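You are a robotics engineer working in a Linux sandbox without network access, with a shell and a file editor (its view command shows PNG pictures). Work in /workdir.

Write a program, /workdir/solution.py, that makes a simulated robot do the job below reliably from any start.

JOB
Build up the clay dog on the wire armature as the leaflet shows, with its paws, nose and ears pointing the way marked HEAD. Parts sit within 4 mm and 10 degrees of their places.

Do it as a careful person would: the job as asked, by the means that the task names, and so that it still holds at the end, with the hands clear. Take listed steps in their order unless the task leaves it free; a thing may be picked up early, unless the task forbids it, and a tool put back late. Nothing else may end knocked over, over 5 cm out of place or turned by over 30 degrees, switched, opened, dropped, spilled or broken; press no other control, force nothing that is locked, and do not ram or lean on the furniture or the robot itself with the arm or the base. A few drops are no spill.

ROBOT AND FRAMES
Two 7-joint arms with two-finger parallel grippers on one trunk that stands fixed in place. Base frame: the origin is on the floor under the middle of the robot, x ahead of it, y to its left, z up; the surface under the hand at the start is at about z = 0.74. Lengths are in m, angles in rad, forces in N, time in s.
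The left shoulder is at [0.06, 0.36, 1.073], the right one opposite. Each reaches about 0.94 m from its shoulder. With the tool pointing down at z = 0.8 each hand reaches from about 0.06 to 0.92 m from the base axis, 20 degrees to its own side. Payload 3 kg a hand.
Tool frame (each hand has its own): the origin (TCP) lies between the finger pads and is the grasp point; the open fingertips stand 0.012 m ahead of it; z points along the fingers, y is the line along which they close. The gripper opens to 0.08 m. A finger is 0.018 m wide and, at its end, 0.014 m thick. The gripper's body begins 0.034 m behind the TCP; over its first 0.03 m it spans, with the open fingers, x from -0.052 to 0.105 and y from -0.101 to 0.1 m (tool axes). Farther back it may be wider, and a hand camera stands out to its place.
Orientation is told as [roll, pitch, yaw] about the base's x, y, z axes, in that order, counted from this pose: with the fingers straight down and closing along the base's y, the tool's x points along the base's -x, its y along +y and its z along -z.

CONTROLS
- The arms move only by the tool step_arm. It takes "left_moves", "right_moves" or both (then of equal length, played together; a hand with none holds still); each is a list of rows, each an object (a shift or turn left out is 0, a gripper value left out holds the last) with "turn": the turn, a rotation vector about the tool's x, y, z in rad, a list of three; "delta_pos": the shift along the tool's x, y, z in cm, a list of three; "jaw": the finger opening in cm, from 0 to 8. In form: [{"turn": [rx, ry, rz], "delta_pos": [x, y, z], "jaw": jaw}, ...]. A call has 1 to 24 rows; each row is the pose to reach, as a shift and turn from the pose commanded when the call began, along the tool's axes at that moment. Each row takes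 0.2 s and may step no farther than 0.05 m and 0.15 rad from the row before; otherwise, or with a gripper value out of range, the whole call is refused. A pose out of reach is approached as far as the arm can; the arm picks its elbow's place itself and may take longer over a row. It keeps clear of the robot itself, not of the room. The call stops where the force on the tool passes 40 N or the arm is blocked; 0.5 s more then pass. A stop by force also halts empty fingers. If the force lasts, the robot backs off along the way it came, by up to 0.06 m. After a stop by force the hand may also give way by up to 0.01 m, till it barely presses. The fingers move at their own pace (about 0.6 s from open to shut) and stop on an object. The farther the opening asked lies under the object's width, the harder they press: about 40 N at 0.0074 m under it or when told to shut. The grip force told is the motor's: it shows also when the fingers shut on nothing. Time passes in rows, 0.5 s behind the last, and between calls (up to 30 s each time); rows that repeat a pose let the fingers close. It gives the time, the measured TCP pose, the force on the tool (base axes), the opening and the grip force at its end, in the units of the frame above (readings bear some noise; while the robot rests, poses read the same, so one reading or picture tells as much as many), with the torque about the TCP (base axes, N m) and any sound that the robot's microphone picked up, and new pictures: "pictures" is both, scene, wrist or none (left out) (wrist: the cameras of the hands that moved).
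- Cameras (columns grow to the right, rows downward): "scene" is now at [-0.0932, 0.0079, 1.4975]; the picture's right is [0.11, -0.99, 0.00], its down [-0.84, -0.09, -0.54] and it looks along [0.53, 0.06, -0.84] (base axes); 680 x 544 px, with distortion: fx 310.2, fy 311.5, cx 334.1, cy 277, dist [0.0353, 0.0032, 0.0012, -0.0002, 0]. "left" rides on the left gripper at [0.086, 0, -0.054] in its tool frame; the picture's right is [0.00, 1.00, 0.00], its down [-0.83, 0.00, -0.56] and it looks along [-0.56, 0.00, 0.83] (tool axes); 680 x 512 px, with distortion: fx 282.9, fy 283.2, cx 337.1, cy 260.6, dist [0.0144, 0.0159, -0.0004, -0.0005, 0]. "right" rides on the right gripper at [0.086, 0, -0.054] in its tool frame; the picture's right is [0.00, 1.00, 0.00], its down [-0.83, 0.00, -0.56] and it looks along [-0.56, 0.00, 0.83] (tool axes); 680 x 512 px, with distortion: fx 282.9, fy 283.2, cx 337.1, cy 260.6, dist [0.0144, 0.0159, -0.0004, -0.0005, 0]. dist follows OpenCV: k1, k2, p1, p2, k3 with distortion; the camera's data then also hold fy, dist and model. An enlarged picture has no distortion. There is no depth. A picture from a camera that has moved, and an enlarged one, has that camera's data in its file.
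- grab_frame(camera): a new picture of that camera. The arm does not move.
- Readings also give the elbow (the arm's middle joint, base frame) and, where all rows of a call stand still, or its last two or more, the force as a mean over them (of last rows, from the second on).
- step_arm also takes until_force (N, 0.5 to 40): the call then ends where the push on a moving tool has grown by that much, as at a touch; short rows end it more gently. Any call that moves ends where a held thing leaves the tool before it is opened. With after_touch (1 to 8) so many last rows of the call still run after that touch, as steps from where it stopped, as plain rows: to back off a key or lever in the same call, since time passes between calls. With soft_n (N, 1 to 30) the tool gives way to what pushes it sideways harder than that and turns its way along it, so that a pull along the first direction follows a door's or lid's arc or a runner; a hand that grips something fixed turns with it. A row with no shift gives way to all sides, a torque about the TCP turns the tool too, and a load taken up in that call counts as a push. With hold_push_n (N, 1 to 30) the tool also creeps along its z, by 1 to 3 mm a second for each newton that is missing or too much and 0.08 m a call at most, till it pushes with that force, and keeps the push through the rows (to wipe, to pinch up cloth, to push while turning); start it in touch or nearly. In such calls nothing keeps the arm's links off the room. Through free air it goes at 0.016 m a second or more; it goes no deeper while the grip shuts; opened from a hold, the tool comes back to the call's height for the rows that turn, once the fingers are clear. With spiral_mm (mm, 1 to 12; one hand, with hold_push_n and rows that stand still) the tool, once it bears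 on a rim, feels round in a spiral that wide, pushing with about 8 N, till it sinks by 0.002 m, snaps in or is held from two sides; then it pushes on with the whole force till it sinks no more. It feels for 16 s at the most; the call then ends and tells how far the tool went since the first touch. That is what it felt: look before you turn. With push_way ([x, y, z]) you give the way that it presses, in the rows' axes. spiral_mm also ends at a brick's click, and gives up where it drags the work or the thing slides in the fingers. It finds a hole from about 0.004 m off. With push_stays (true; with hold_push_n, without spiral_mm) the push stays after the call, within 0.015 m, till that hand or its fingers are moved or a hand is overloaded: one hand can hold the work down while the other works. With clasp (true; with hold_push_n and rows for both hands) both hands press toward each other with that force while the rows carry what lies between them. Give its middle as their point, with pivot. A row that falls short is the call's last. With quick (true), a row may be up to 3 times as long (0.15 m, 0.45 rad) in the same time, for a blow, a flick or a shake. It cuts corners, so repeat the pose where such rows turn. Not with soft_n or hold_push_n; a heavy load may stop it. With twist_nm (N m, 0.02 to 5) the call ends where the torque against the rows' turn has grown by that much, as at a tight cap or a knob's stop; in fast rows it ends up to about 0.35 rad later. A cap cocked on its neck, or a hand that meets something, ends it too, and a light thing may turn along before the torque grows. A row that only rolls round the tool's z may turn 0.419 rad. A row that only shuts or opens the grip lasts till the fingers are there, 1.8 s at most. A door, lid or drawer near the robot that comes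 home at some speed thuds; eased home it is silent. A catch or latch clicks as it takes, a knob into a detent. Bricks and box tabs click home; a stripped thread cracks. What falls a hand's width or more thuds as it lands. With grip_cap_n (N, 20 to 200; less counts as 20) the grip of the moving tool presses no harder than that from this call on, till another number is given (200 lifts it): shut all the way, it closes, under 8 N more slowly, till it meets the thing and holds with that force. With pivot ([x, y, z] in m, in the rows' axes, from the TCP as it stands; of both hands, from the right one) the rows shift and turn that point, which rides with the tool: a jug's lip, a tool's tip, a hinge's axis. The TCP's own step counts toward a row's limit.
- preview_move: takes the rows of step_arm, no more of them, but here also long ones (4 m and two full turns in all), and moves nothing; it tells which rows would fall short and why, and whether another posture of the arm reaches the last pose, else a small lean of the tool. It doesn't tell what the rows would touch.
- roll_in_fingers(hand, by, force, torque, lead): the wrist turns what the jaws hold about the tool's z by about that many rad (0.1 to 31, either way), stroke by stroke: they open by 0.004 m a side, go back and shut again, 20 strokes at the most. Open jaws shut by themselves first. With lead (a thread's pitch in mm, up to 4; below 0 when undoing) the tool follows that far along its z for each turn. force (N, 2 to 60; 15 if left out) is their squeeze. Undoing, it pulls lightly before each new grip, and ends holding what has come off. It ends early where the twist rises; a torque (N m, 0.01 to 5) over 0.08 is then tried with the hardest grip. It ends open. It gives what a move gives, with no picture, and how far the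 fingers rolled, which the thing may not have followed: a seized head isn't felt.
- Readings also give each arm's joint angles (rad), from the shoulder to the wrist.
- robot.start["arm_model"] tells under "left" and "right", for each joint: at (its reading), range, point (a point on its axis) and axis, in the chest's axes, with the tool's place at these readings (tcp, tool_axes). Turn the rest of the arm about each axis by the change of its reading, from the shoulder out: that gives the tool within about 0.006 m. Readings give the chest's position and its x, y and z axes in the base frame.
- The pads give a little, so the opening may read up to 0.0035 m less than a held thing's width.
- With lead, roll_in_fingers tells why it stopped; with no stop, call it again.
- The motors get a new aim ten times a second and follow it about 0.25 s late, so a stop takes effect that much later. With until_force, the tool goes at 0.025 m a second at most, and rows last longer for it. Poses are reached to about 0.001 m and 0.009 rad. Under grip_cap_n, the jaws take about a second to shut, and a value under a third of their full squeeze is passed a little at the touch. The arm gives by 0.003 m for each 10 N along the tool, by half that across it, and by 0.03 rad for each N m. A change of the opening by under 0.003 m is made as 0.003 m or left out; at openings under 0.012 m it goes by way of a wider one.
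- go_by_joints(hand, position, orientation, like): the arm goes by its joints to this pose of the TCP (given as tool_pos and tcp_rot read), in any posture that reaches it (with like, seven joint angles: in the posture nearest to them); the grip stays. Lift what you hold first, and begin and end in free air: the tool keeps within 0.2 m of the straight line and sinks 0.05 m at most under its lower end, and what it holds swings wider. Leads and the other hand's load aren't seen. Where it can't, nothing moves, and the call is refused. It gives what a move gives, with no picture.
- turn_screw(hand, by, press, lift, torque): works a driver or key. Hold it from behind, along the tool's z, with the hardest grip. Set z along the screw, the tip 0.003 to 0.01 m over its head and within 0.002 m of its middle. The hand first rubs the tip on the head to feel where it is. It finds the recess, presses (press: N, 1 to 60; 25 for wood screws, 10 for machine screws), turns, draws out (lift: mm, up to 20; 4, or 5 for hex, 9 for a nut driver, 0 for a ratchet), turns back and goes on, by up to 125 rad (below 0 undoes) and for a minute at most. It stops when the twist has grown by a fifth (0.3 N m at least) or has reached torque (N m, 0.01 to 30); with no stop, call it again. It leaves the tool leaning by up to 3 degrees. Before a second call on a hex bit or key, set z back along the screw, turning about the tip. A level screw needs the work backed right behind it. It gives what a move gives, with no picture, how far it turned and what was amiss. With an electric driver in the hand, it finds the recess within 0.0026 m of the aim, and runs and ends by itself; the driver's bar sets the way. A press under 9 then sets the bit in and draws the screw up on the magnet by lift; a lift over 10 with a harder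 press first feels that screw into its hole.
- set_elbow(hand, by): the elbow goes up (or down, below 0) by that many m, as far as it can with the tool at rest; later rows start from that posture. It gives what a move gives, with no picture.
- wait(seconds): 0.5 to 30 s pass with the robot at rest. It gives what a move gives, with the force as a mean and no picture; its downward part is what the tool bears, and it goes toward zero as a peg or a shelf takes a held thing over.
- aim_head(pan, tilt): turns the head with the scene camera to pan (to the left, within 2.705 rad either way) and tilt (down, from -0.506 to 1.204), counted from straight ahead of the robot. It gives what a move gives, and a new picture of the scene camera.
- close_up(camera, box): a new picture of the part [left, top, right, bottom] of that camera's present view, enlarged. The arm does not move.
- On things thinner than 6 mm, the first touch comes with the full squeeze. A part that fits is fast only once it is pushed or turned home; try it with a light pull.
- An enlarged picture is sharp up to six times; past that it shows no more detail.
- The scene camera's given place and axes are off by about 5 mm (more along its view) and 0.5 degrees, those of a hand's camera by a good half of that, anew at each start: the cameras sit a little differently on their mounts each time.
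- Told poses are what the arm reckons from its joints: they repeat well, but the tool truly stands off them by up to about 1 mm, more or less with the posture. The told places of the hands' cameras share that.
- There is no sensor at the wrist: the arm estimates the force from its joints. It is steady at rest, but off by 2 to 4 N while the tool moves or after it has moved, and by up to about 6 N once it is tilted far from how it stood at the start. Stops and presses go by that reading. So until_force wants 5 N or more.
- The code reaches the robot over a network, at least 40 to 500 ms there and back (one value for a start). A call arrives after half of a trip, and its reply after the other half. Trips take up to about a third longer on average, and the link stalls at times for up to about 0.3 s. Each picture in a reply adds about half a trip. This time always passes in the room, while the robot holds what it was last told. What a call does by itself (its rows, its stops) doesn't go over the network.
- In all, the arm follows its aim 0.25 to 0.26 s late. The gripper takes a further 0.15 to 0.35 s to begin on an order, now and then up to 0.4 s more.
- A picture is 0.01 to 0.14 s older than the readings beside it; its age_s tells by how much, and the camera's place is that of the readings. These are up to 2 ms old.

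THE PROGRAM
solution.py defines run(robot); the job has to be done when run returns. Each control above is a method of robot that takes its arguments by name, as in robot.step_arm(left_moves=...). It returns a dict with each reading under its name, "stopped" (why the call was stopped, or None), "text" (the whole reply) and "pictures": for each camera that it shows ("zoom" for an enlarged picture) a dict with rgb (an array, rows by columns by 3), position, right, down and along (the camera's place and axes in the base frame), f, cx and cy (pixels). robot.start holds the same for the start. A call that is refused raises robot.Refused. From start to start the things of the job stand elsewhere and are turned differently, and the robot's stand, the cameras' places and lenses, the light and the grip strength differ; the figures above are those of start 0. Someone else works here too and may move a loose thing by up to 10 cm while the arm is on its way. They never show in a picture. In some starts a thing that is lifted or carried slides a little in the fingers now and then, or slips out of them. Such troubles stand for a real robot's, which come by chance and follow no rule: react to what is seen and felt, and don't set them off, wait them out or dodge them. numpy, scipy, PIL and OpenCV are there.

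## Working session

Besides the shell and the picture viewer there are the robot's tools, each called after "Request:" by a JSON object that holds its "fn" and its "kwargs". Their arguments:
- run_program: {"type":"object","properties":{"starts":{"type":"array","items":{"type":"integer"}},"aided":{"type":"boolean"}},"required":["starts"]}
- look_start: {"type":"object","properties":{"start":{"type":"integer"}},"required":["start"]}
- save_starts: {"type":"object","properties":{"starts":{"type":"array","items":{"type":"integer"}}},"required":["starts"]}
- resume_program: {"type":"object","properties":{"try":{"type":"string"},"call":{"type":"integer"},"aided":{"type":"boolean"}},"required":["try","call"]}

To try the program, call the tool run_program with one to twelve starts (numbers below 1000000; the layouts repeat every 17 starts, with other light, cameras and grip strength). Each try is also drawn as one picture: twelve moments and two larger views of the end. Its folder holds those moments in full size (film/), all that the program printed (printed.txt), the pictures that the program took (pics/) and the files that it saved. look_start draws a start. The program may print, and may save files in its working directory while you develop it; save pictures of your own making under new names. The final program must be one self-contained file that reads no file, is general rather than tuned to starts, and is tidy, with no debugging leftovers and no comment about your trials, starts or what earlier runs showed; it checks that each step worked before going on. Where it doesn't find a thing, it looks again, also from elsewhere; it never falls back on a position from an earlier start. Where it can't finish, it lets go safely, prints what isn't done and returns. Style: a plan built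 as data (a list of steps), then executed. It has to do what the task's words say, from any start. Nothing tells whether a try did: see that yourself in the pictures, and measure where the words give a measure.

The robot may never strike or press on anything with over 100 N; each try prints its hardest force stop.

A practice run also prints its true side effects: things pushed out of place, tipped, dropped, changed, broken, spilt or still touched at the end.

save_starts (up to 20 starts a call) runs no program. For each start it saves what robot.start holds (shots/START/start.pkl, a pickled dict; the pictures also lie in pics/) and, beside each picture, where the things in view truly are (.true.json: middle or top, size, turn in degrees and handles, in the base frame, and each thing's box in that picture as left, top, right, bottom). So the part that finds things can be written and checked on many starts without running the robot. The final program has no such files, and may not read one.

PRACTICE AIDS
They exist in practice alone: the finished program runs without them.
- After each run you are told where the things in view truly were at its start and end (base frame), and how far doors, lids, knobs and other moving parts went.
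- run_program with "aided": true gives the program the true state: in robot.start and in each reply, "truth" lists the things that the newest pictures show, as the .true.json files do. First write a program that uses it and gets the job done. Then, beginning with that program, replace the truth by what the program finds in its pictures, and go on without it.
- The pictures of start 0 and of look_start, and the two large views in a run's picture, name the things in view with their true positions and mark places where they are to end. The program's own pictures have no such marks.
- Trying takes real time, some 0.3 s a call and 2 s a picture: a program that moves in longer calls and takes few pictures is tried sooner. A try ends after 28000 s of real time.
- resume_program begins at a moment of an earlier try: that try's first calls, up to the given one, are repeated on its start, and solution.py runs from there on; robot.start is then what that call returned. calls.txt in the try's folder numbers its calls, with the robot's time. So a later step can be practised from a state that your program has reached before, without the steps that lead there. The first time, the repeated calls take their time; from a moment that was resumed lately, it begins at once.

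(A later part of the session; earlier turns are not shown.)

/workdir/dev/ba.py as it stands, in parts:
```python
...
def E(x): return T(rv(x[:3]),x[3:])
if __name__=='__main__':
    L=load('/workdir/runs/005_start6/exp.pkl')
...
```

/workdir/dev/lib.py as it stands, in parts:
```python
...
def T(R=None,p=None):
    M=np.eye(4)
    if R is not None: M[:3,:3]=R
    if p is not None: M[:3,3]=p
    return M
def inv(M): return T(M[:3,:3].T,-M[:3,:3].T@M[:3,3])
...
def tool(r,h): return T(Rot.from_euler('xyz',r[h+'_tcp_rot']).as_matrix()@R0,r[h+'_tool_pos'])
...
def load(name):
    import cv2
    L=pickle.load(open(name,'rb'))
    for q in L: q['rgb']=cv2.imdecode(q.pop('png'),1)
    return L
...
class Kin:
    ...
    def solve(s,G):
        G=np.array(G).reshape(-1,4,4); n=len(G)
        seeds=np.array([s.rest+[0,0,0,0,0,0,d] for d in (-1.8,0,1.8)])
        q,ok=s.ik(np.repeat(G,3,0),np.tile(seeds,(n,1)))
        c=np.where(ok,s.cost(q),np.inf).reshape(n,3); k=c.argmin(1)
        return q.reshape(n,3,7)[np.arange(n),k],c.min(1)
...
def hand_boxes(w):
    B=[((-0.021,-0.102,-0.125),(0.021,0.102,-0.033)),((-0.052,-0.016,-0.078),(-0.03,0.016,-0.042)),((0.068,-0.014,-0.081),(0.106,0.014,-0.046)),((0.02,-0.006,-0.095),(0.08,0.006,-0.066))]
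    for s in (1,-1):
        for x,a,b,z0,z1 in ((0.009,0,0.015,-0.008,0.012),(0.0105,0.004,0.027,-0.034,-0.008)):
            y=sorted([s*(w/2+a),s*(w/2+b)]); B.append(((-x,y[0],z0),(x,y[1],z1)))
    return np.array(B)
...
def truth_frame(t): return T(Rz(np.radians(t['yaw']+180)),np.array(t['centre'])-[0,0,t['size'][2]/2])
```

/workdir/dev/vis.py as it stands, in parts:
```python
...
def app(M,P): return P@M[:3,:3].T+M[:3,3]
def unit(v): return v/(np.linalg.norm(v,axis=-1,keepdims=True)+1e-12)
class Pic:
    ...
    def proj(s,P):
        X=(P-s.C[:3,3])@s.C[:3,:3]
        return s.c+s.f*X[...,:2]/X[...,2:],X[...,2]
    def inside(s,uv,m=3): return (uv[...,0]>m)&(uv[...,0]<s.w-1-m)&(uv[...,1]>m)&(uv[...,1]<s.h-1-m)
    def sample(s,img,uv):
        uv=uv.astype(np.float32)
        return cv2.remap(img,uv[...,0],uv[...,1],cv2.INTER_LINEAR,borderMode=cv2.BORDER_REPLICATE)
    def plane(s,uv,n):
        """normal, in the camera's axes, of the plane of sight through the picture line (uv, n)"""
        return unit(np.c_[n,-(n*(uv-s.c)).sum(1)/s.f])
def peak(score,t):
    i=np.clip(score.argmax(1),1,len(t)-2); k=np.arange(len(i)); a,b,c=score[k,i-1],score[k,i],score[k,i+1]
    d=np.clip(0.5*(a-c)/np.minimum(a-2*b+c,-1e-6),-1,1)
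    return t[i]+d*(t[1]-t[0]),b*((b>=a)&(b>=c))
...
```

```bash
cd /workdir; python3 -c "
import cv2,numpy as np
I=[cv2.imread(f'runs/003_start0/pics/00{i}_zoom.png') for i in (6,7,8,9)]
print([i.shape for i in I])
I=[cv2.resize(i,(680,512)) for i in I]
cv2.imwrite('v/a.png',np.vstack([np.hstack(I[:2]),np.hstack(I[2:])]))
"
cat > dev/t6.py <<'E'
import sys; sys.path.insert(0,'/workdir/dev')
from vis import *
import collections
for run in ['006_start6','008_start6','008_start2','010_start23','010_start40','010_start1']:
    L=pickle.load(open(f'/workdir/runs/{run}/exp.pkl','rb')); c=collections.OrderedDict()
    for q in L:
        t=q['tag']
        if isinstance(t,dict):
            k=(t['name'],t.get('mode'),t['kind']); c.setdefault(k,[]).append(q)
    print(run,[(k,len(v),round(v[-1]['reading'][v[-1]['tag']['hand']+'_grip_width']*1e3,1) if k[2]=='hand' else '') for k,v in c.items()])
E
python3 dev/t6.py
```

```text
[(513, 680, 3), (513, 680, 3), (513, 680, 3), (513, 680, 3)]
006_start6 [(('front paw', 'A', 'table'), 5, ''), (('front paw', 'A', 'hand'), 25, 16.1), (('breast', 'A', 'table'), 10, ''), (('breast', 'A', 'hand'), 25, 49.4)]
008_start6 [(('front paw', 'B', 'table'), 9, ''), (('front paw', 'B', 'hand'), 25, 17.2), (('hind paw', 'A', 'table'), 10, ''), (('hind paw', 'A', 'hand'), 25, 15.3), (('hind paw', 'B', 'table'), 7, ''), (('hind paw', 'B', 'hand'), 25, 24.2), (('upper foreleg', 'A', 'table'), 10, ''), (('upper foreleg', 'A', 'hand'), 25, 22.6), (('upper foreleg', 'B', 'table'), 6, ''), (('upper foreleg', 'B', 'hand'), 25, 29.9), (('thigh', 'A', 'table'), 8, ''), (('thigh', 'A', 'hand'), 25, 0.0), (('thigh', 'B', 'table'), 5, ''), (('thigh', 'B', 'hand'), 25, 0.0), (('breast', 'B', 'table'), 8, ''), (('breast', 'B', 'hand'), 25, 0.0), (('rump', 'A', 'table'),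 7, ''), (('rump', 'A', 'hand'), 25, 48.4), (('rump', 'B', 'table'), 7, ''), (('rump', 'B', 'hand'), 25, 0.3), (('ribcage', 'A', 'table'), 7, ''), (('ribcage', 'A', 'hand'), 25, 0.0), (('ribcage', 'B', 'table'), 6, ''), (('ribcage', 'B', 'hand'), 25, 0.0)]
008_start2 [(('front paw', 'A', 'table'), 10, ''), (('front paw', 'A', 'hand'), 25, 15.9), (('back strip', 'A', 'table'), 9, ''), (('back strip', 'A', 'hand'), 25, 0.0), (('back strip', 'B', 'table'), 9, ''), (('back strip', 'B', 'hand'), 25, 26.0), (('neck', 'A', 'table'), 10, ''), (('neck', 'A', 'hand'), 25, 31.5), (('neck', 'B', 'table'), 7, ''), (('neck', 'B', 'hand'), 25, 32.9), (('tail', 'A', 'table'), 3, ''), (('tail', 'A', 'hand'), 25, 13.1), (('tail', 'B', 'table'), 5, ''), (('tail', 'B', 'hand'), 25, 15.4), (('head', 'A', 'table'), 8, ''), (('head', 'A', 'hand'), 25, 0.0), (('head', 'B', 'table'), 6, ''), (('head', 'B', 'hand'), 25, 0.0), (('ear', 'A', 'table'), 8, ''), (('ear', 'A', 'hand'), 25, 11.5), (('ear', 'B', 'table'), 6, ''), (('ear', 'B', 'hand'), 25, 11.5)]
010_start23 [(('thigh', 'A', 'table'), 8, ''), (('thigh', 'A', 'hand'), 25, 23.9), (('thigh', 'B', 'table'), 5, ''), (('thigh', 'B', 'hand'), 25, 40.1), (('ribcage', 'A', 'table'), 7, ''), (('ribcage', 'A', 'hand'), 25, 47.1), (('ribcage', 'B', 'table'), 6, ''), (('rump', 'B', 'table'), 7, ''), (('rump', 'B', 'hand'), 25, 54.8)]
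010_start40 [(('head', 'A', 'table'), 10, ''), (('head', 'A', 'hand'), 25, 35.1), (('head', 'B', 'table'), 10, ''), (('head', 'B', 'hand'), 25, 22.4), (('back strip', 'A', 'table'), 9, ''), (('back strip', 'A', 'hand'), 25, 25.9), (('breast', 'B', 'table'), 8, ''), (('breast', 'B', 'hand'), 25, 61.0), (('tail', 'C', 'table'), 14, ''), (('tail', 'C', 'hand'), 25, 6.5)]
010_start1 [(('ear', 'C', 'table'), 30, ''), (('ear', 'C', 'hand'), 25, 6.8), (('tail', 'C', 'table'), 30, ''), (('tail', 'C', 'hand'), 25, 5.7)]
```

View /workdir/v/a.png

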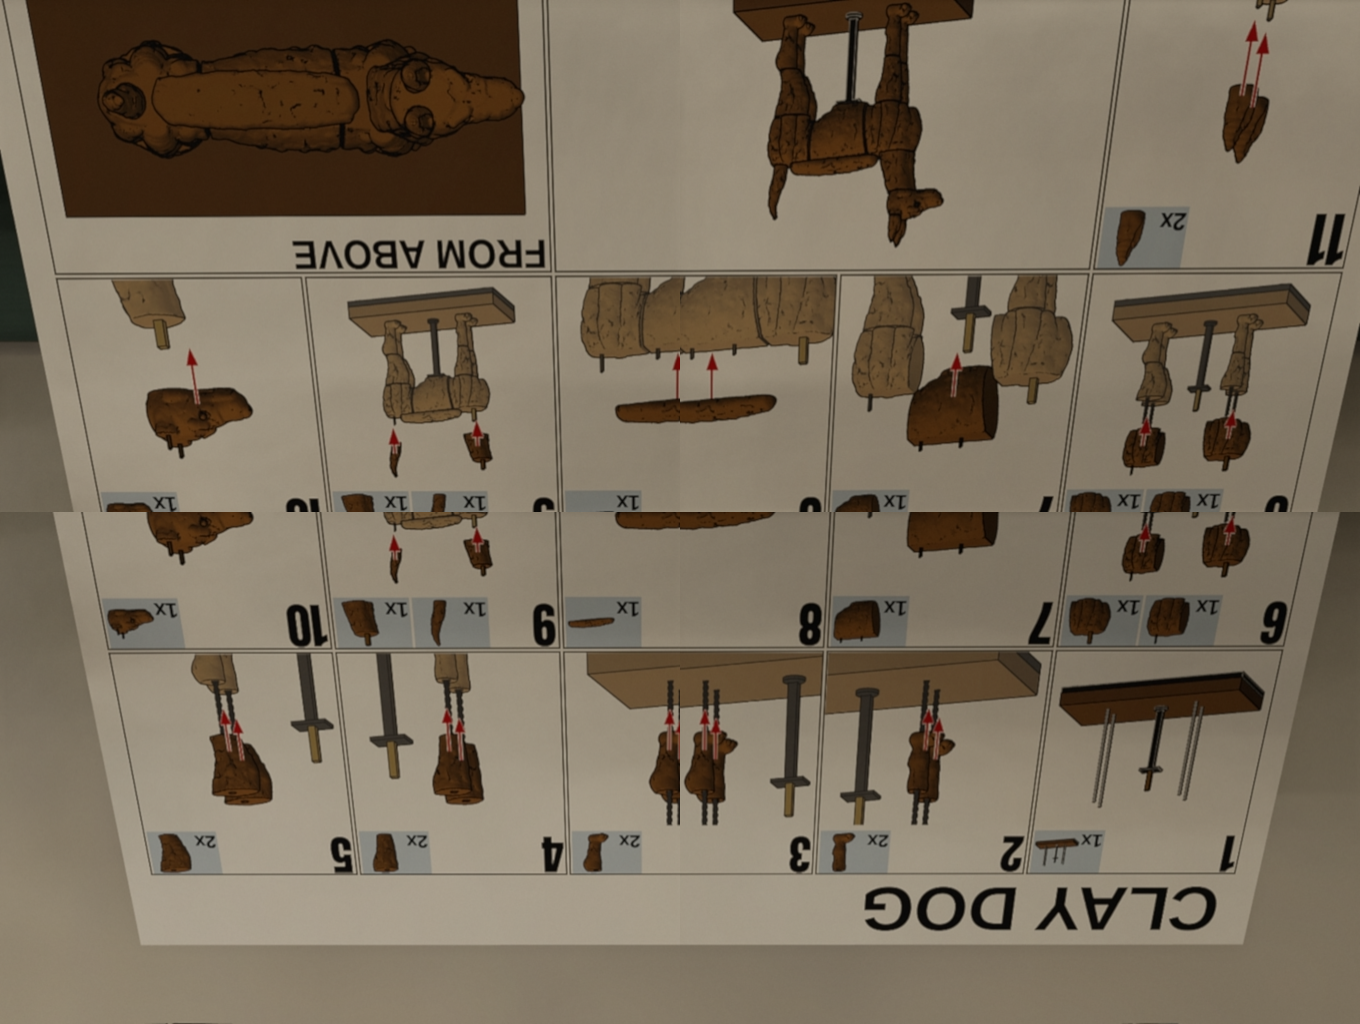

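```bash
cd /workdir; cat > dev/split.py <<'E'
import sys,os; sys.path.insert(0,'/workdir/dev')
from vis import *
import collections
os.makedirs('/workdir/dev/ses',exist_ok=True)
cal6=None
for run in ['008_start6','006_start6','008_start2','010_start23','010_start40','010_start1']:
    L=pickle.load(open(f'/workdir/runs/{run}/exp.pkl','rb')); c=collections.OrderedDict()
    cal=[q for q in L if q['tag']=='calib']
    cal=cal[0] if cal else cal6
    if cal6 is None: cal6=cal
    for q in L:
        t=q['tag']
        if isinstance(t,dict):
            k=(t['name'],t.get('mode'),t['kind']); c.setdefault(k,[]).append(q)
    for k,v in c.items():
        if k[2]=='hand' and v[-1]['reading'][v[-1]['tag']['hand']+'_grip_width']<0.002: continue
        for q in v: q['mount']=cal['mounts'][q['cam']]; q['k']=cal['k'][q['cam']]
        pickle.dump(v,open(f"/workdir/dev/ses/{k[0].replace(' ','_')}-{k[1]}-{k[2]}-{run[:3]}{run[9:]}.pkl",'wb'))
E
python3 dev/split.py; ls dev/ses; cat > dev/t7.py <<'E'
import sys; sys.path.insert(0,'/workdir/dev')
from vis import *
import glob
ims=[];lab=[]
for pat in sys.argv[1:]:
  for f in sorted(glob.glob(f'/workdir/dev/ses/{pat}')):
    L=load(f); idx=[0,2,4,7,11,16,18,21] if 'hand' in f else np.linspace(0,len(L)-1,8).astype(int)
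    for i in idx:
        im=L[i]['rgb']; im=im[:,84:596]; im=(255*(im/255.)**0.7).astype(np.uint8)
        im=cv2.resize(im[::-1,::-1],(230,230),interpolation=cv2.INTER_AREA); cv2.putText(im,f.split('/')[-1][:-4] if i==0 else str(i),(2,12),0,0.4,(255,255,0),1); ims.append(im)
cv2.imwrite('/workdir/v/a.png',np.vstack([np.hstack(ims[i:i+8]) for i in range(0,len(ims),8)])[:,:,::-1])
E
python3 dev/t7.py 'thigh*hand*' 'ribcage*hand*' 'head*hand*' 'tail-C-hand*01*' 
```

```text
back_strip-A-hand-01040.pkl
back_strip-A-table-0082.pkl
back_strip-A-table-01040.pkl
back_strip-B-hand-0082.pkl
back_strip-B-table-0082.pkl
breast-A-hand-0066.pkl
breast-A-table-0066.pkl
breast-B-hand-01040.pkl
breast-B-table-0086.pkl
breast-B-table-01040.pkl
ear-A-hand-0082.pkl
ear-A-table-0082.pkl
ear-B-hand-0082.pkl
ear-B-table-0082.pkl
ear-C-hand-0101.pkl
ear-C-table-0101.pkl
front_paw-A-hand-0066.pkl
front_paw-A-hand-0082.pkl
front_paw-A-table-0066.pkl
front_paw-A-table-0082.pkl
front_paw-B-hand-0086.pkl
front_paw-B-table-0086.pkl
head-A-hand-01040.pkl
head-A-table-0082.pkl
head-A-table-01040.pkl
head-B-hand-01040.pkl
head-B-table-0082.pkl
head-B-table-01040.pkl
hind_paw-A-hand-0086.pkl
hind_paw-A-table-0086.pkl
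hind_paw-B-hand-0086.pkl
hind_paw-B-table-0086.pkl
neck-A-hand-0082.pkl
neck-A-table-0082.pkl
neck-B-hand-0082.pkl
neck-B-table-0082.pkl
ribcage-A-hand-01023.pkl
ribcage-A-table-0086.pkl
ribcage-A-table-01023.pkl
ribcage-B-table-0086.pkl
ribcage-B-table-01023.pkl
rump-A-hand-0086.pkl
rump-A-table-0086.pkl
rump-B-hand-01023.pkl
rump-B-table-0086.pkl
rump-B-table-01023.pkl
tail-A-hand-0082.pkl
tail-A-table-0082.pkl
tail-B-hand-0082.pkl
tail-B-table-0082.pkl
tail-C-hand-0101.pkl
tail-C-hand-01040.pkl
tail-C-table-0101.pkl
tail-C-table-01040.pkl
thigh-A-hand-01023.pkl
thigh-A-table-0086.pkl
thigh-A-table-01023.pkl
thigh-B-hand-01023.pkl
thigh-B-table-0086.pkl
thigh-B-table-01023.pkl
upper_foreleg-A-hand-0086.pkl
upper_foreleg-A-table-0086.pkl
upper_foreleg-B-hand-0086.pkl
upper_foreleg-B-table-0086.pkl
```

View /workdir/v/a.png

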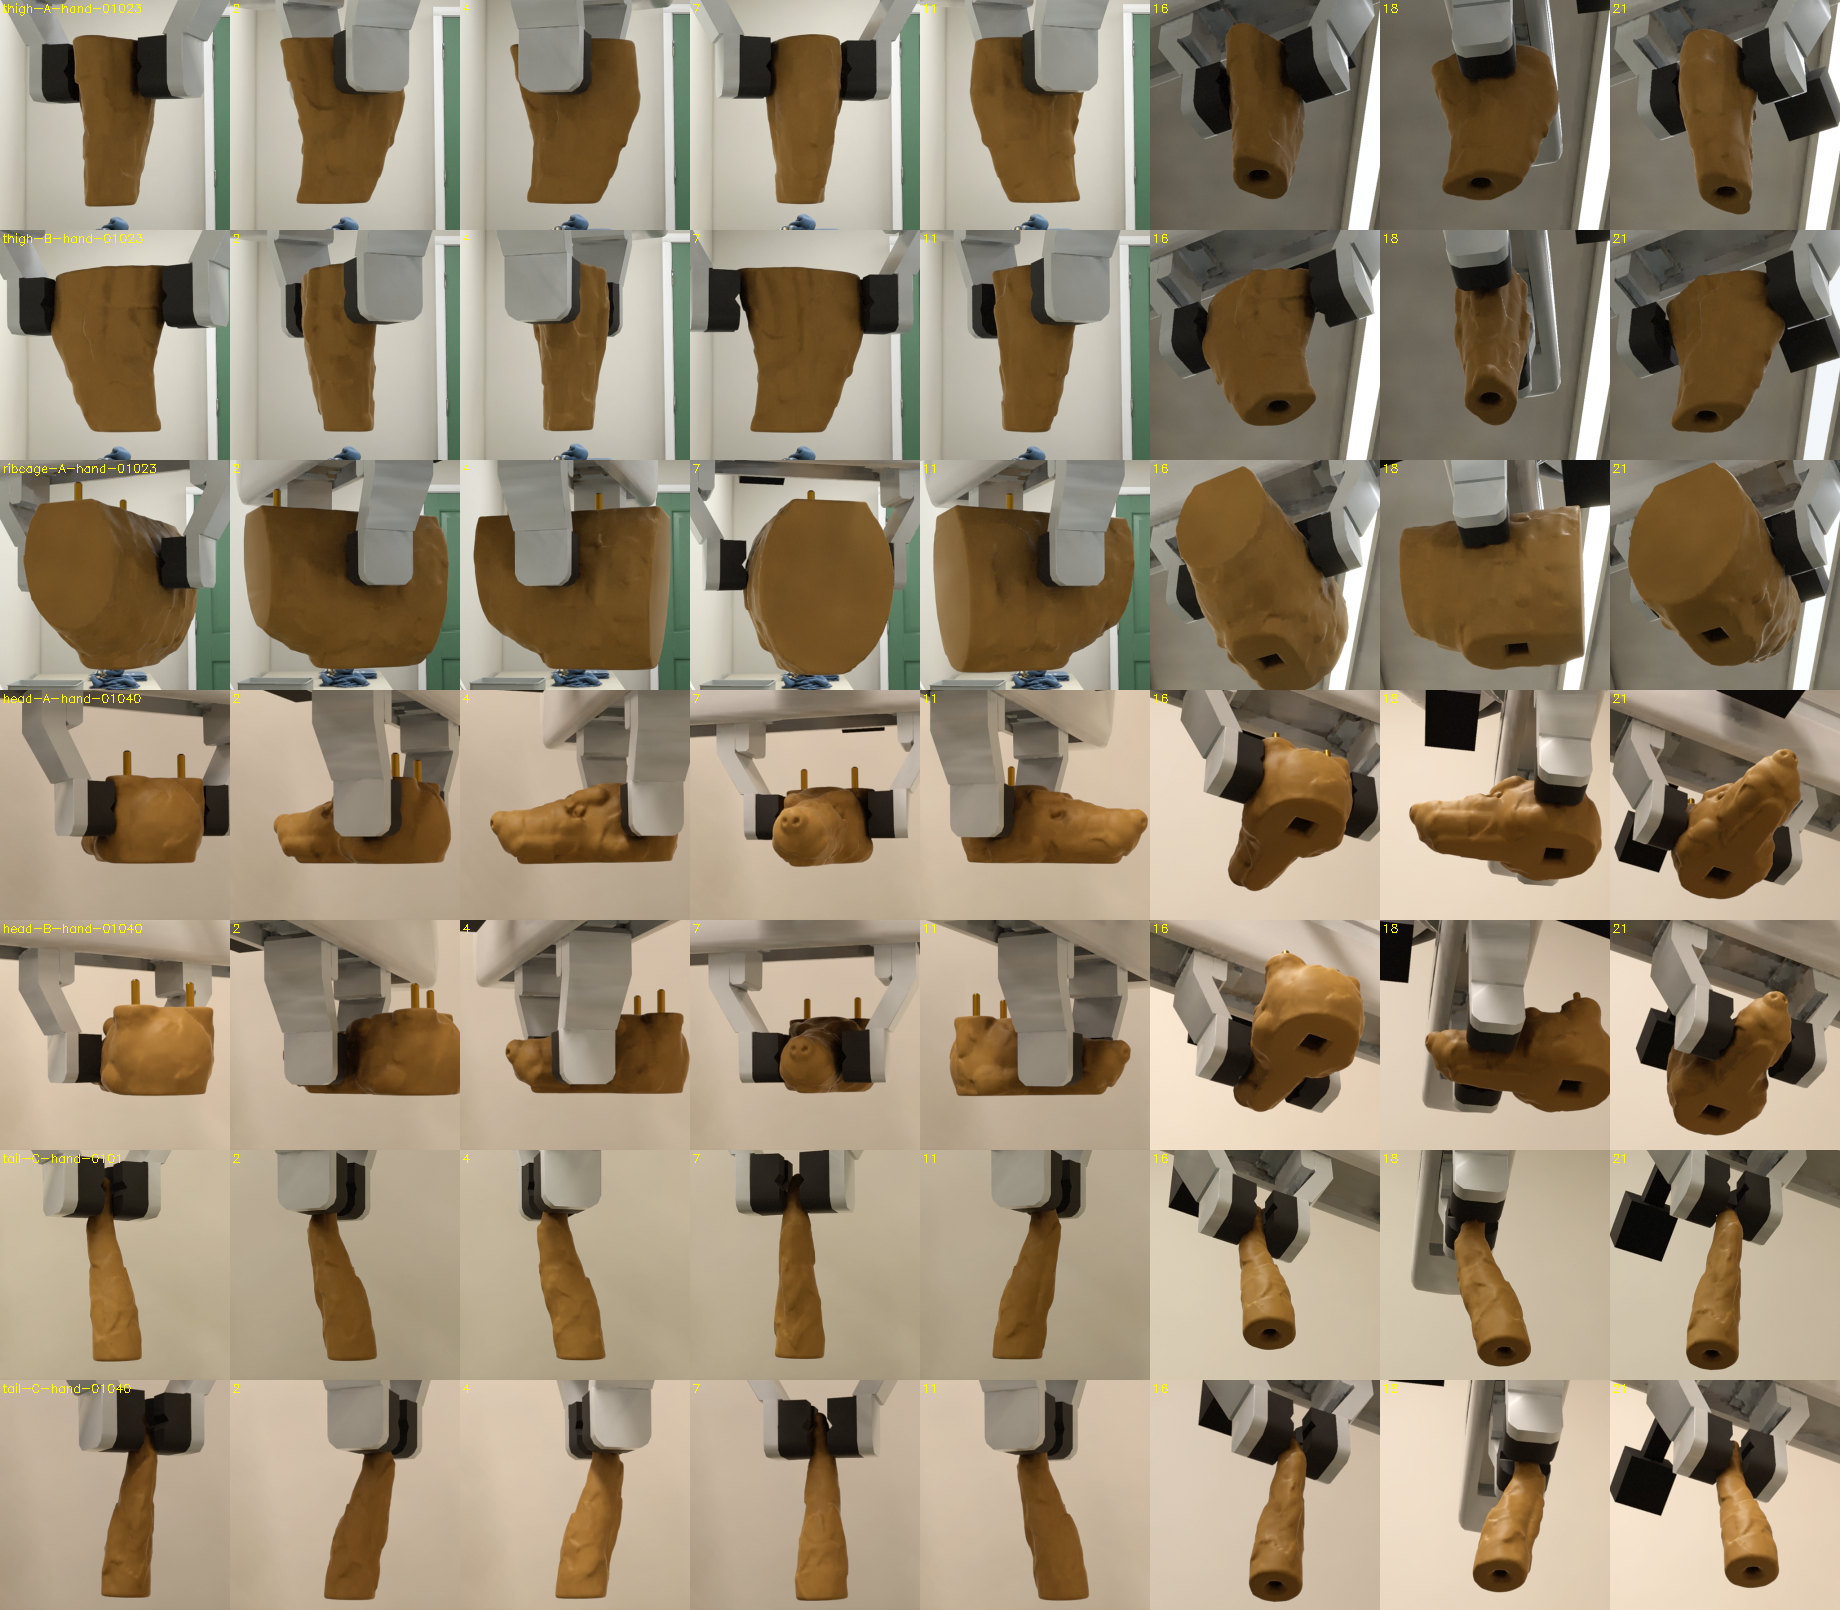

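```bash
cd /workdir; cat > dev/shape.py <<'E'
from vis import *
import scipy.sparse as sp
def loft(t,h,axis='z'):
    n,K=h.shape; a=2*np.pi*np.arange(K+1)/K; h2=np.roll(h,-1,1); s=np.sin(a[1])
    u=(h*np.sin(a[1:])-h2*np.sin(a[:-1]))/s; v=(h2*np.cos(a[:-1])-h*np.cos(a[1:]))/s
    V=np.stack([u,v,np.broadcast_to(t[:,None],u.shape)],-1)
    N=np.stack([np.broadcast_to(np.cos(a[:-1]),(n-1,K)),np.broadcast_to(np.sin(a[:-1]),(n-1,K)),-np.diff(h,axis=0)/np.diff(t)[:,None]],-1)
    N=np.concatenate([np.tile([0,0,-1.],(1,K,1)),unit(N),np.tile([0,0,1.],(1,K,1))])
    if axis=='x': V=V[...,[2,0,1]]; N=N[...,[2,0,1]]
    return V,N
def peg(x,y,z0,z1,r,K):
    a=2*np.pi*np.arange(K)/K
    return loft(np.array([z0,z1]),np.tile(r+x*np.cos(a)+y*np.sin(a),(2,1)))
class Mesh:
    def __init__(s,lofts):
        E=[];NA=[];NB=[];s.bands=[];o=0
        for V,N in lofts:
            n,K=V.shape[:2]; I=o+np.arange(n*K).reshape(n,K); o+=n*K
            E+=[np.stack([I[:-1],I[1:]],-1).reshape(-1,2),np.stack([np.roll(I,1,1),I],-1).reshape(-1,2)]
            NA+=[N[1:-1].reshape(-1,3),N[:-1].reshape(-1,3)]; NB+=[np.roll(N[1:-1],-1,1).reshape(-1,3),N[1:].reshape(-1,3)]
            s.bands+=[I[i:i+2].ravel() for i in range(n-1)]
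        s.V=np.vstack([V.reshape(-1,3) for V,N in lofts]); s.E=np.vstack(E); s.NA=np.vstack(NA); s.NB=np.vstack(NB)
    def draw(s,img,uv,val=1):
        q=np.round(uv*16).astype(np.int32)
        for b in s.bands: cv2.fillConvexPoly(img,cv2.convexHull(q[b]),val,shift=4)
        return img
    def outline(s,p,M,spacing=0.0012):
        """points of the outline: edge index, share along the edge, place, picture place, outward normal, depth"""
        c=app(inv(M),p.C[:3,3]); d=c-s.V[s.E[:,0]]; a=(d*s.NA).sum(1); b=(d*s.NB).sum(1); e=np.flatnonzero(a*b<0)
        uv,z=p.proj(app(M,s.V)); A,B=uv[s.E[e,0]],uv[s.E[e,1]]; px=p.f/z.mean(); L=np.linalg.norm(B-A,axis=1)/px
        cum=np.r_[0,np.cumsum(L)]; x=np.arange(spacing/2,cum[-1],spacing); k=np.searchsorted(cum,x)-1; f=(x-cum[k])/L[k]; e=e[k]
        P=app(M,s.V[s.E[e,0]]*(1-f[:,None])+s.V[s.E[e,1]]*f[:,None]); q,zz=p.proj(P); t=unit(B-A)[k]; n=np.c_[t[:,1],-t[:,0]]
        N=(np.abs(b[e])[:,None]*s.NA[e]+np.abs(a[e])[:,None]*s.NB[e])@M[:3,:3].T
        n*=np.sign(((p.proj(P+1e-4*unit(N))[0]-q)*n).sum(1))[:,None]
        sc=1/(px*0.0002); lo=uv.min(0)-6/sc; img=np.zeros(((uv.max(0)-lo)*sc+7).astype(int)[::-1],np.uint8); s.draw(img,(uv-lo)*sc)
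        i=np.round((q-lo)*sc+2*n).astype(int); ok=img[i[:,1],i[:,0]]==0
        return e[ok],f[ok],P[ok],q[ok],n[ok],zz[ok]
def hidden(P,c,G,B,margin=0.001):
    """which of the points P the boxes B (in frame G) hide from c"""
    Gi=inv(G); P=app(Gi,P); d=app(Gi,c)-P+1e-12
    t0=(B[:,None,0]-margin-P)/d; t1=(B[:,None,1]+margin-P)/d
    lo=np.minimum(t0,t1).max(2); hi=np.maximum(t0,t1).min(2)
    return ((lo<hi)&(hi>0)&(lo<1)).any(0)
def edges(p,uv,n,z,reach,thr=3):
    px=p.f/z.mean(); m=int(np.ceil(reach*px)); t=np.arange(-m-4,m+5,1.0)
    S=uv[:,None]+t[:,None]*n[:,None]; tn=np.c_[n[:,1],-n[:,0]][:,None]
    prof=(p.sample(p.F,S)*2+p.sample(p.F,S+1.5*tn)+p.sample(p.F,S-1.5*tn))/4
    g=-gaussian_filter1d(prof,1.0,order=1,axis=1)[:,4:-4]
    g=g*((prof[:,:-8]>2)&(prof[:,8:]<0.3*prof[:,:-8]))
    d,v=peak(g,t[4:-4]); ok=(v>thr)&p.inside(uv+d[:,None]*n,5)
    return d,ok
E
cat > dev/fitmodel.py <<'E'
import sys,glob,os; sys.path.insert(0,'/workdir/dev')
from shape import *
# name: axis, body height, pegs (x,y,z0,z1,r,K) in the bbox-centred frame
SPEC={'front_paw':('z',.052,[]),'hind_paw':('z',.054,[]),'upper_foreleg':('z',.048,[]),'thigh':('z',.050,[]),'tail':('z',.060,[]),'ear':('z',.030,[]),
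 'breast':('z',.057,[]),'rump':('z',.054,[]),'ribcage':('z',.058,[]),'neck':('z',.046,[]),'head':('x',.029,[]),'back_strip':('x',.015,[])}
BAD=['thigh-B-table-0086','ribcage-B-table-0086','head-B-table-0082','breast-B-table-0086','rump-B-table-0086','ribcage-B-table-01023']
def sessions(name):
    S=[]
    for f in sorted(glob.glob(f'/workdir/dev/ses/{name}-*.pkl')):
        nm=os.path.basename(f)[:-4]
        if nm in BAD: continue
        L=load(f); t=L[0]['tag']; groups={}
        for q in L:
            p=Pic(q,q['k']); p.base=p.told@E(q['mount']); p.C=p.base; p.off=np.zeros(3); del p.G
            if t['kind']=='hand': p.H=tool(q['reading'],t['hand']); p.boxes=hand_boxes(q['reading'][t['hand']+'_grip_width']); p.grp=q['tag']['el']
            else: p.H=np.eye(4); p.boxes=None; p.grp=p.cam
            groups.setdefault(p.grp,np.zeros(3)); q['pic']=p
        S.append(dict(name=nm,kind=t['kind'],pics=[q['pic'] for q in L],rel0=t['rel'] if t['kind']=='hand' else truth_frame(t['truth']),x=np.zeros(6),groups=groups,size=np.array(t['truth']['size'])))
    return S
class Model:
    def __init__(s,axis,t,h,pegs): s.axis=axis; s.t=np.array(t,float); s.h=np.array(h,float); s.pegs=[list(p) for p in pegs]
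    def vec(s): return np.r_[s.h.ravel(),s.t[0],s.t[-1],[v for p in s.pegs for v in (p[0],p[1],p[3],p[4])]]
    def put(s,x):
        n=s.h.size; t=x[n]+(s.t-s.t[0])*(x[n+1]-x[n])/(s.t[-1]-s.t[0])
        return Model(s.axis,t,x[:n].reshape(s.h.shape),[[*x[n+2+4*i:n+4+4*i],p[2],*x[n+4+4*i:n+6+4*i],p[5]] for i,p in enumerate(s.pegs)])
    def lofts(s): return [loft(s.t,s.h,s.axis)]+[peg(*p) for p in s.pegs]
    def mesh(s): return Mesh(s.lofts())
    def verts(s): return np.vstack([V.reshape(-1,3) for V,N in s.lofts()])
    def resample(s,t): return Model(s.axis,t,np.stack([np.interp(t,s.t,c) for c in s.h.T],1),s.pegs)
def place(S):
    for s in S:
        s['rel']=s['rel0']@E(s['x'])
        for p in s['pics']: p.C=T(None,p.off+s['groups'][p.grp])@p.base; p.M=p.H@s['rel']
def measure(mesh,p,reach):
    e,f,P,uv,n,z=mesh.outline(p,p.M); d,ok=edges(p,uv,n,z,reach)
    if p.boxes is not None:
        q=uv+d[:,None]*n; X=app(p.C,np.c_[(q-p.c)/p.f,np.ones(len(q))]*z[:,None])
        ok&=~hidden(X,p.C[:3,3],p.H,p.boxes,0.001)&~hidden(P,p.C[:3,3],p.H,p.boxes,0.001)
    p.shown=(uv,uv+d[:,None]*n,ok)
    return e[ok],f[ok],P[ok],p.plane(uv+d[:,None]*n,n)[ok]@p.C[:3,:3].T
def step(m,S,reach,sc,smooth=1.0,shape=True,poses=True):
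    place(S); mesh=m.mesh(); x0=m.vec(); V0=m.verts(); nP=len(x0)
    A=sp.csr_matrix(np.round(np.stack([(m.put(x0+1e-5*np.eye(1,nP,i)[0]).verts()-V0).ravel()/1e-5 for i in range(nP)],1),6))
    rows=[];R=[];o=nP; pri=[];cur=[];idx=[]
    for s in S:
        s['o']=o; o+=6; hand=s['kind']=='hand'
        pri+=[.1,.1,.1,.003,.003,.003] if hand else [.002,.002,.012,.001,.001,.001]; cur+=list(s['x']); s['go']={}
        for g in s['groups']: s['go'][g]=o; o+=3; pri+=[.001 if hand else .0003]*3; cur+=list(s['groups'][g])
        for p in s['pics']: p.o=o; o+=3; pri+=[.0002 if hand else .0005]*3; cur+=list(p.off)
    for s in S:
        rs=[]
        for p in s['pics']:
            e,f,P,N=measure(mesh,p,reach); k=len(e)
            if not k: continue
            r=((P-p.C[:3,3])*N).sum(1); Nl=N@p.M[:3,:3]; Pl=app(inv(p.M),P); I=np.repeat(np.arange(k),6)
            W=sp.csr_matrix((np.c_[Nl*(1-f[:,None]),Nl*f[:,None]].ravel(),(I,(3*mesh.E[e][:,:,None]+np.arange(3)).ravel())),shape=(k,V0.size))
            cols=np.r_[s['o']+np.arange(6),s['go'][p.grp]+np.arange(3),p.o+np.arange(3)]-nP
            J2=sp.csr_matrix((np.c_[np.cross(Pl,Nl),Nl,-N,-N].ravel(),(np.repeat(np.arange(k),12),np.tile(cols,k))),shape=(k,o-nP))
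            rows.append(sp.hstack([W@A,J2])); R.append(r); rs.append(r)
        s['r']=np.concatenate(rs) if rs else np.zeros(1)
    J=sp.vstack(rows).tocsr(); r=np.concatenate(R); w=1/(1+(r/sc)**2)/0.0005**2
    H=(J.T@sp.diags(w)@J).toarray(); g=J.T@(w*r); pri=np.array(pri)**-2.
    i=np.arange(nP,o); H[i,i]+=pri+(0 if poses else 1e14); g[nP:]+=pri*np.array(cur)
    n,K=m.h.shape; I=np.eye(n*K).reshape(n,K,-1); dl=2*np.pi/K
    Cv=(np.roll(I,1,1)+np.roll(I,-1,1)-2*np.cos(dl)*I)/np.sin(dl); dt=np.diff(m.t)
    D1=np.diff(I,axis=0)/dt[:,None,None]; D2=np.diff(D1,axis=0).reshape(-1,n*K); hv=m.h.ravel(); C=Cv.reshape(-1,n*K); DC=np.diff(Cv,axis=0).reshape(-1,n*K)
    wc=np.where(C@hv<0.00005,1/0.00005**2,0.)
    for Dm,ww,tg in ((D2,smooth/(0.3**2+(D2@hv)**2)*2,0),(C,wc,0.00003),(DC,smooth/(0.002**2+(DC@hv)**2),0)):
        H[:n*K,:n*K]+=(Dm.T*ww)@Dm; g[:n*K]+=Dm.T@(ww*(Dm@hv-tg))
    i=np.arange(nP); H[i,i]+=1/0.002**2+(0 if shape else 1e14)
    x=-np.linalg.solve(H,g)
    for s in S:
        s['x']+=x[s['o']:s['o']+6]
        for gk,oo in s['go'].items(): s['groups'][gk]+=x[oo:oo+3]
        for p in s['pics']: p.off+=x[p.o:p.o+3]
    place(S)
    return m.put(x0+x[:nP]),r
def carve(S,axis,height,K=24):
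    place(S); size=S[0]['size']; g=[np.arange(-size[0]/2-.002,size[0]/2+.002,.001),np.arange(-size[1]/2-.002,size[1]/2+.002,.001),np.arange(.0005,size[2]+.002,.001)]
    P=np.stack(np.meshgrid(*g,indexing='ij'),-1).reshape(-1,3); out=np.zeros(len(P)); seen=np.zeros(len(P))
    for s in S:
        for p in s['pics'][::2]:
            X=app(p.M,P); uv=p.proj(X)[0]; ok=p.inside(uv); i=uv.astype(int).clip(0,[p.w-1,p.h-1]); bg=p.F[i[:,1],i[:,0]]<2
            if p.boxes is not None: k=np.flatnonzero(bg); bg[k[hidden(X[k],p.C[:3,3],p.H,p.boxes)]]=False
            out+=bg&ok; seen+=1
    occ=(out<=0.07*seen); Pa=P[occ]; P=Pa[Pa[:,2]<height]; a=2*np.pi*np.arange(K)/K
    top=Pa[Pa[:,2]>height+.003]
    Q=P if axis=='z' else P[:,[1,2,0]]; t=np.unique(Q[:,2]); h=np.array([(Q[Q[:,2]==v][:,:2]@[np.cos(a),np.sin(a)]).max(0)+.0003 for v in t])
    return Model(axis,t,gaussian_filter1d(h,1,axis=0),[]).resample(np.linspace(t[0]-.0005,t[-1]+.0005,int((t[-1]-t[0])/.002)+1)),top
def show(m,S,name,n=40):
    ims=[]; mesh=m.mesh(); allp=[(s,p) for s in S for p in s['pics']]
    for i in np.linspace(0,len(allp)-1,n).astype(int):
        s,p=allp[i]; measure(mesh,p,0.001); im=(255*(p.rgb/255.)**0.7).astype(np.uint8); uv,q,ok=p.shown; c=uv.mean(0); hw=np.abs(uv-c).max()*1.15; sc=115/hw
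        im=cv2.warpAffine(im,np.array([[-sc,0,115+sc*c[0]],[0,-sc,115+sc*c[1]]]),(230,230),flags=cv2.INTER_LINEAR)
        for u,o in zip(115-sc*(uv-c),ok): cv2.circle(im,tuple(np.round(u*16).astype(int).tolist()),10,(0,255,0) if o else (255,0,0),-1,shift=4)
        cv2.putText(im,s['name'][-13:],(2,12),0,0.4,(255,255,0),1); ims.append(im)
    cv2.imwrite(name,np.vstack([np.hstack(ims[i:i+8]) for i in range(0,len(ims),8)])[:,:,::-1])
def state(S): return [(s['x'],s['groups'],[p.off for p in s['pics']]) for s in S]
def restore(S,st):
    for s,(x,g,o) in zip(S,st):
        s['x']=x; s['groups']=g
        for p,v in zip(s['pics'],o): p.off=v
    place(S)
def report(m,S):
    print(' size',np.ptp(m.verts(),axis=0)*1e3,S[0]['size']*1e3,'pegs',np.array([p[:5] for p in m.pegs])*1e3)
    for s in S: print('  ',s['name'].ljust(30),len(s['r']),'med %.3f'%(np.median(abs(s['r']))*1e3),'mean %.3f'%(np.median(s['r'])*1e3),np.degrees(s['x'][:3]),s['x'][3:]*1e3)
if __name__=='__main__':
    os.makedirs('/workdir/dev/mod',exist_ok=True)
    for name in sys.argv[1:]:
        t0=time.time(); axis,height,pegs=SPEC[name]; S=sessions(name); m,top=carve([s for s in S if s['kind']=='table'],axis,height)
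        for reach,sc,shape in ((.005,.002,0),(.005,.002,0),(.004,.002,1),(.004,.001,1),(.003,.001,1),(.003,.0007,1),(.002,.0005,1),(.002,.0004,1),(.0015,.0003,1),(.001,.0002,1)):
            m,r=step(m,S,reach,sc,smooth=4 if sc>.0006 else 1,shape=shape)
        print(name,round(time.time()-t0),'top',top.mean(0)*1e3 if len(top) else None); report(m,S); show(m,S,f'/workdir/v/fit_{name}.png')
        pickle.dump((m.__dict__,state(S)),open(f'/workdir/dev/mod/{name}.pkl','wb'))
E
python3 dev/fitmodel.py front_paw
```

```text
front_paw 5 top None
 size [27.86 17.06 51.14] [28. 19. 52.] pegs []
   front_paw-A-hand-0066          2308 med 0.076 mean 0.002 [ 0.51 -0.22 -0.05] [ 0.3  -0.13 -0.33]
   front_paw-A-hand-0082          2321 med 0.083 mean -0.007 [ 1.38 -0.25 -0.17] [-0.27  0.07  0.2 ]
   front_paw-A-table-0066         479 med 0.103 mean -0.021 [-0.03 -0.02  0.27] [-0.53  0.22 -0.11]
   front_paw-A-table-0082         1007 med 0.104 mean -0.009 [ 0.02 -0.05  0.06] [-0.17 -0.21 -0.01]
   front_paw-B-hand-0086          2273 med 0.091 mean -0.000 [ 0.11 -1.67  0.86] [0.34 0.12 0.58]
   front_paw-B-table-0086         947 med 0.116 mean -0.034 [-0.03 -0.   -0.21] [0.34 0.7  0.06]
```

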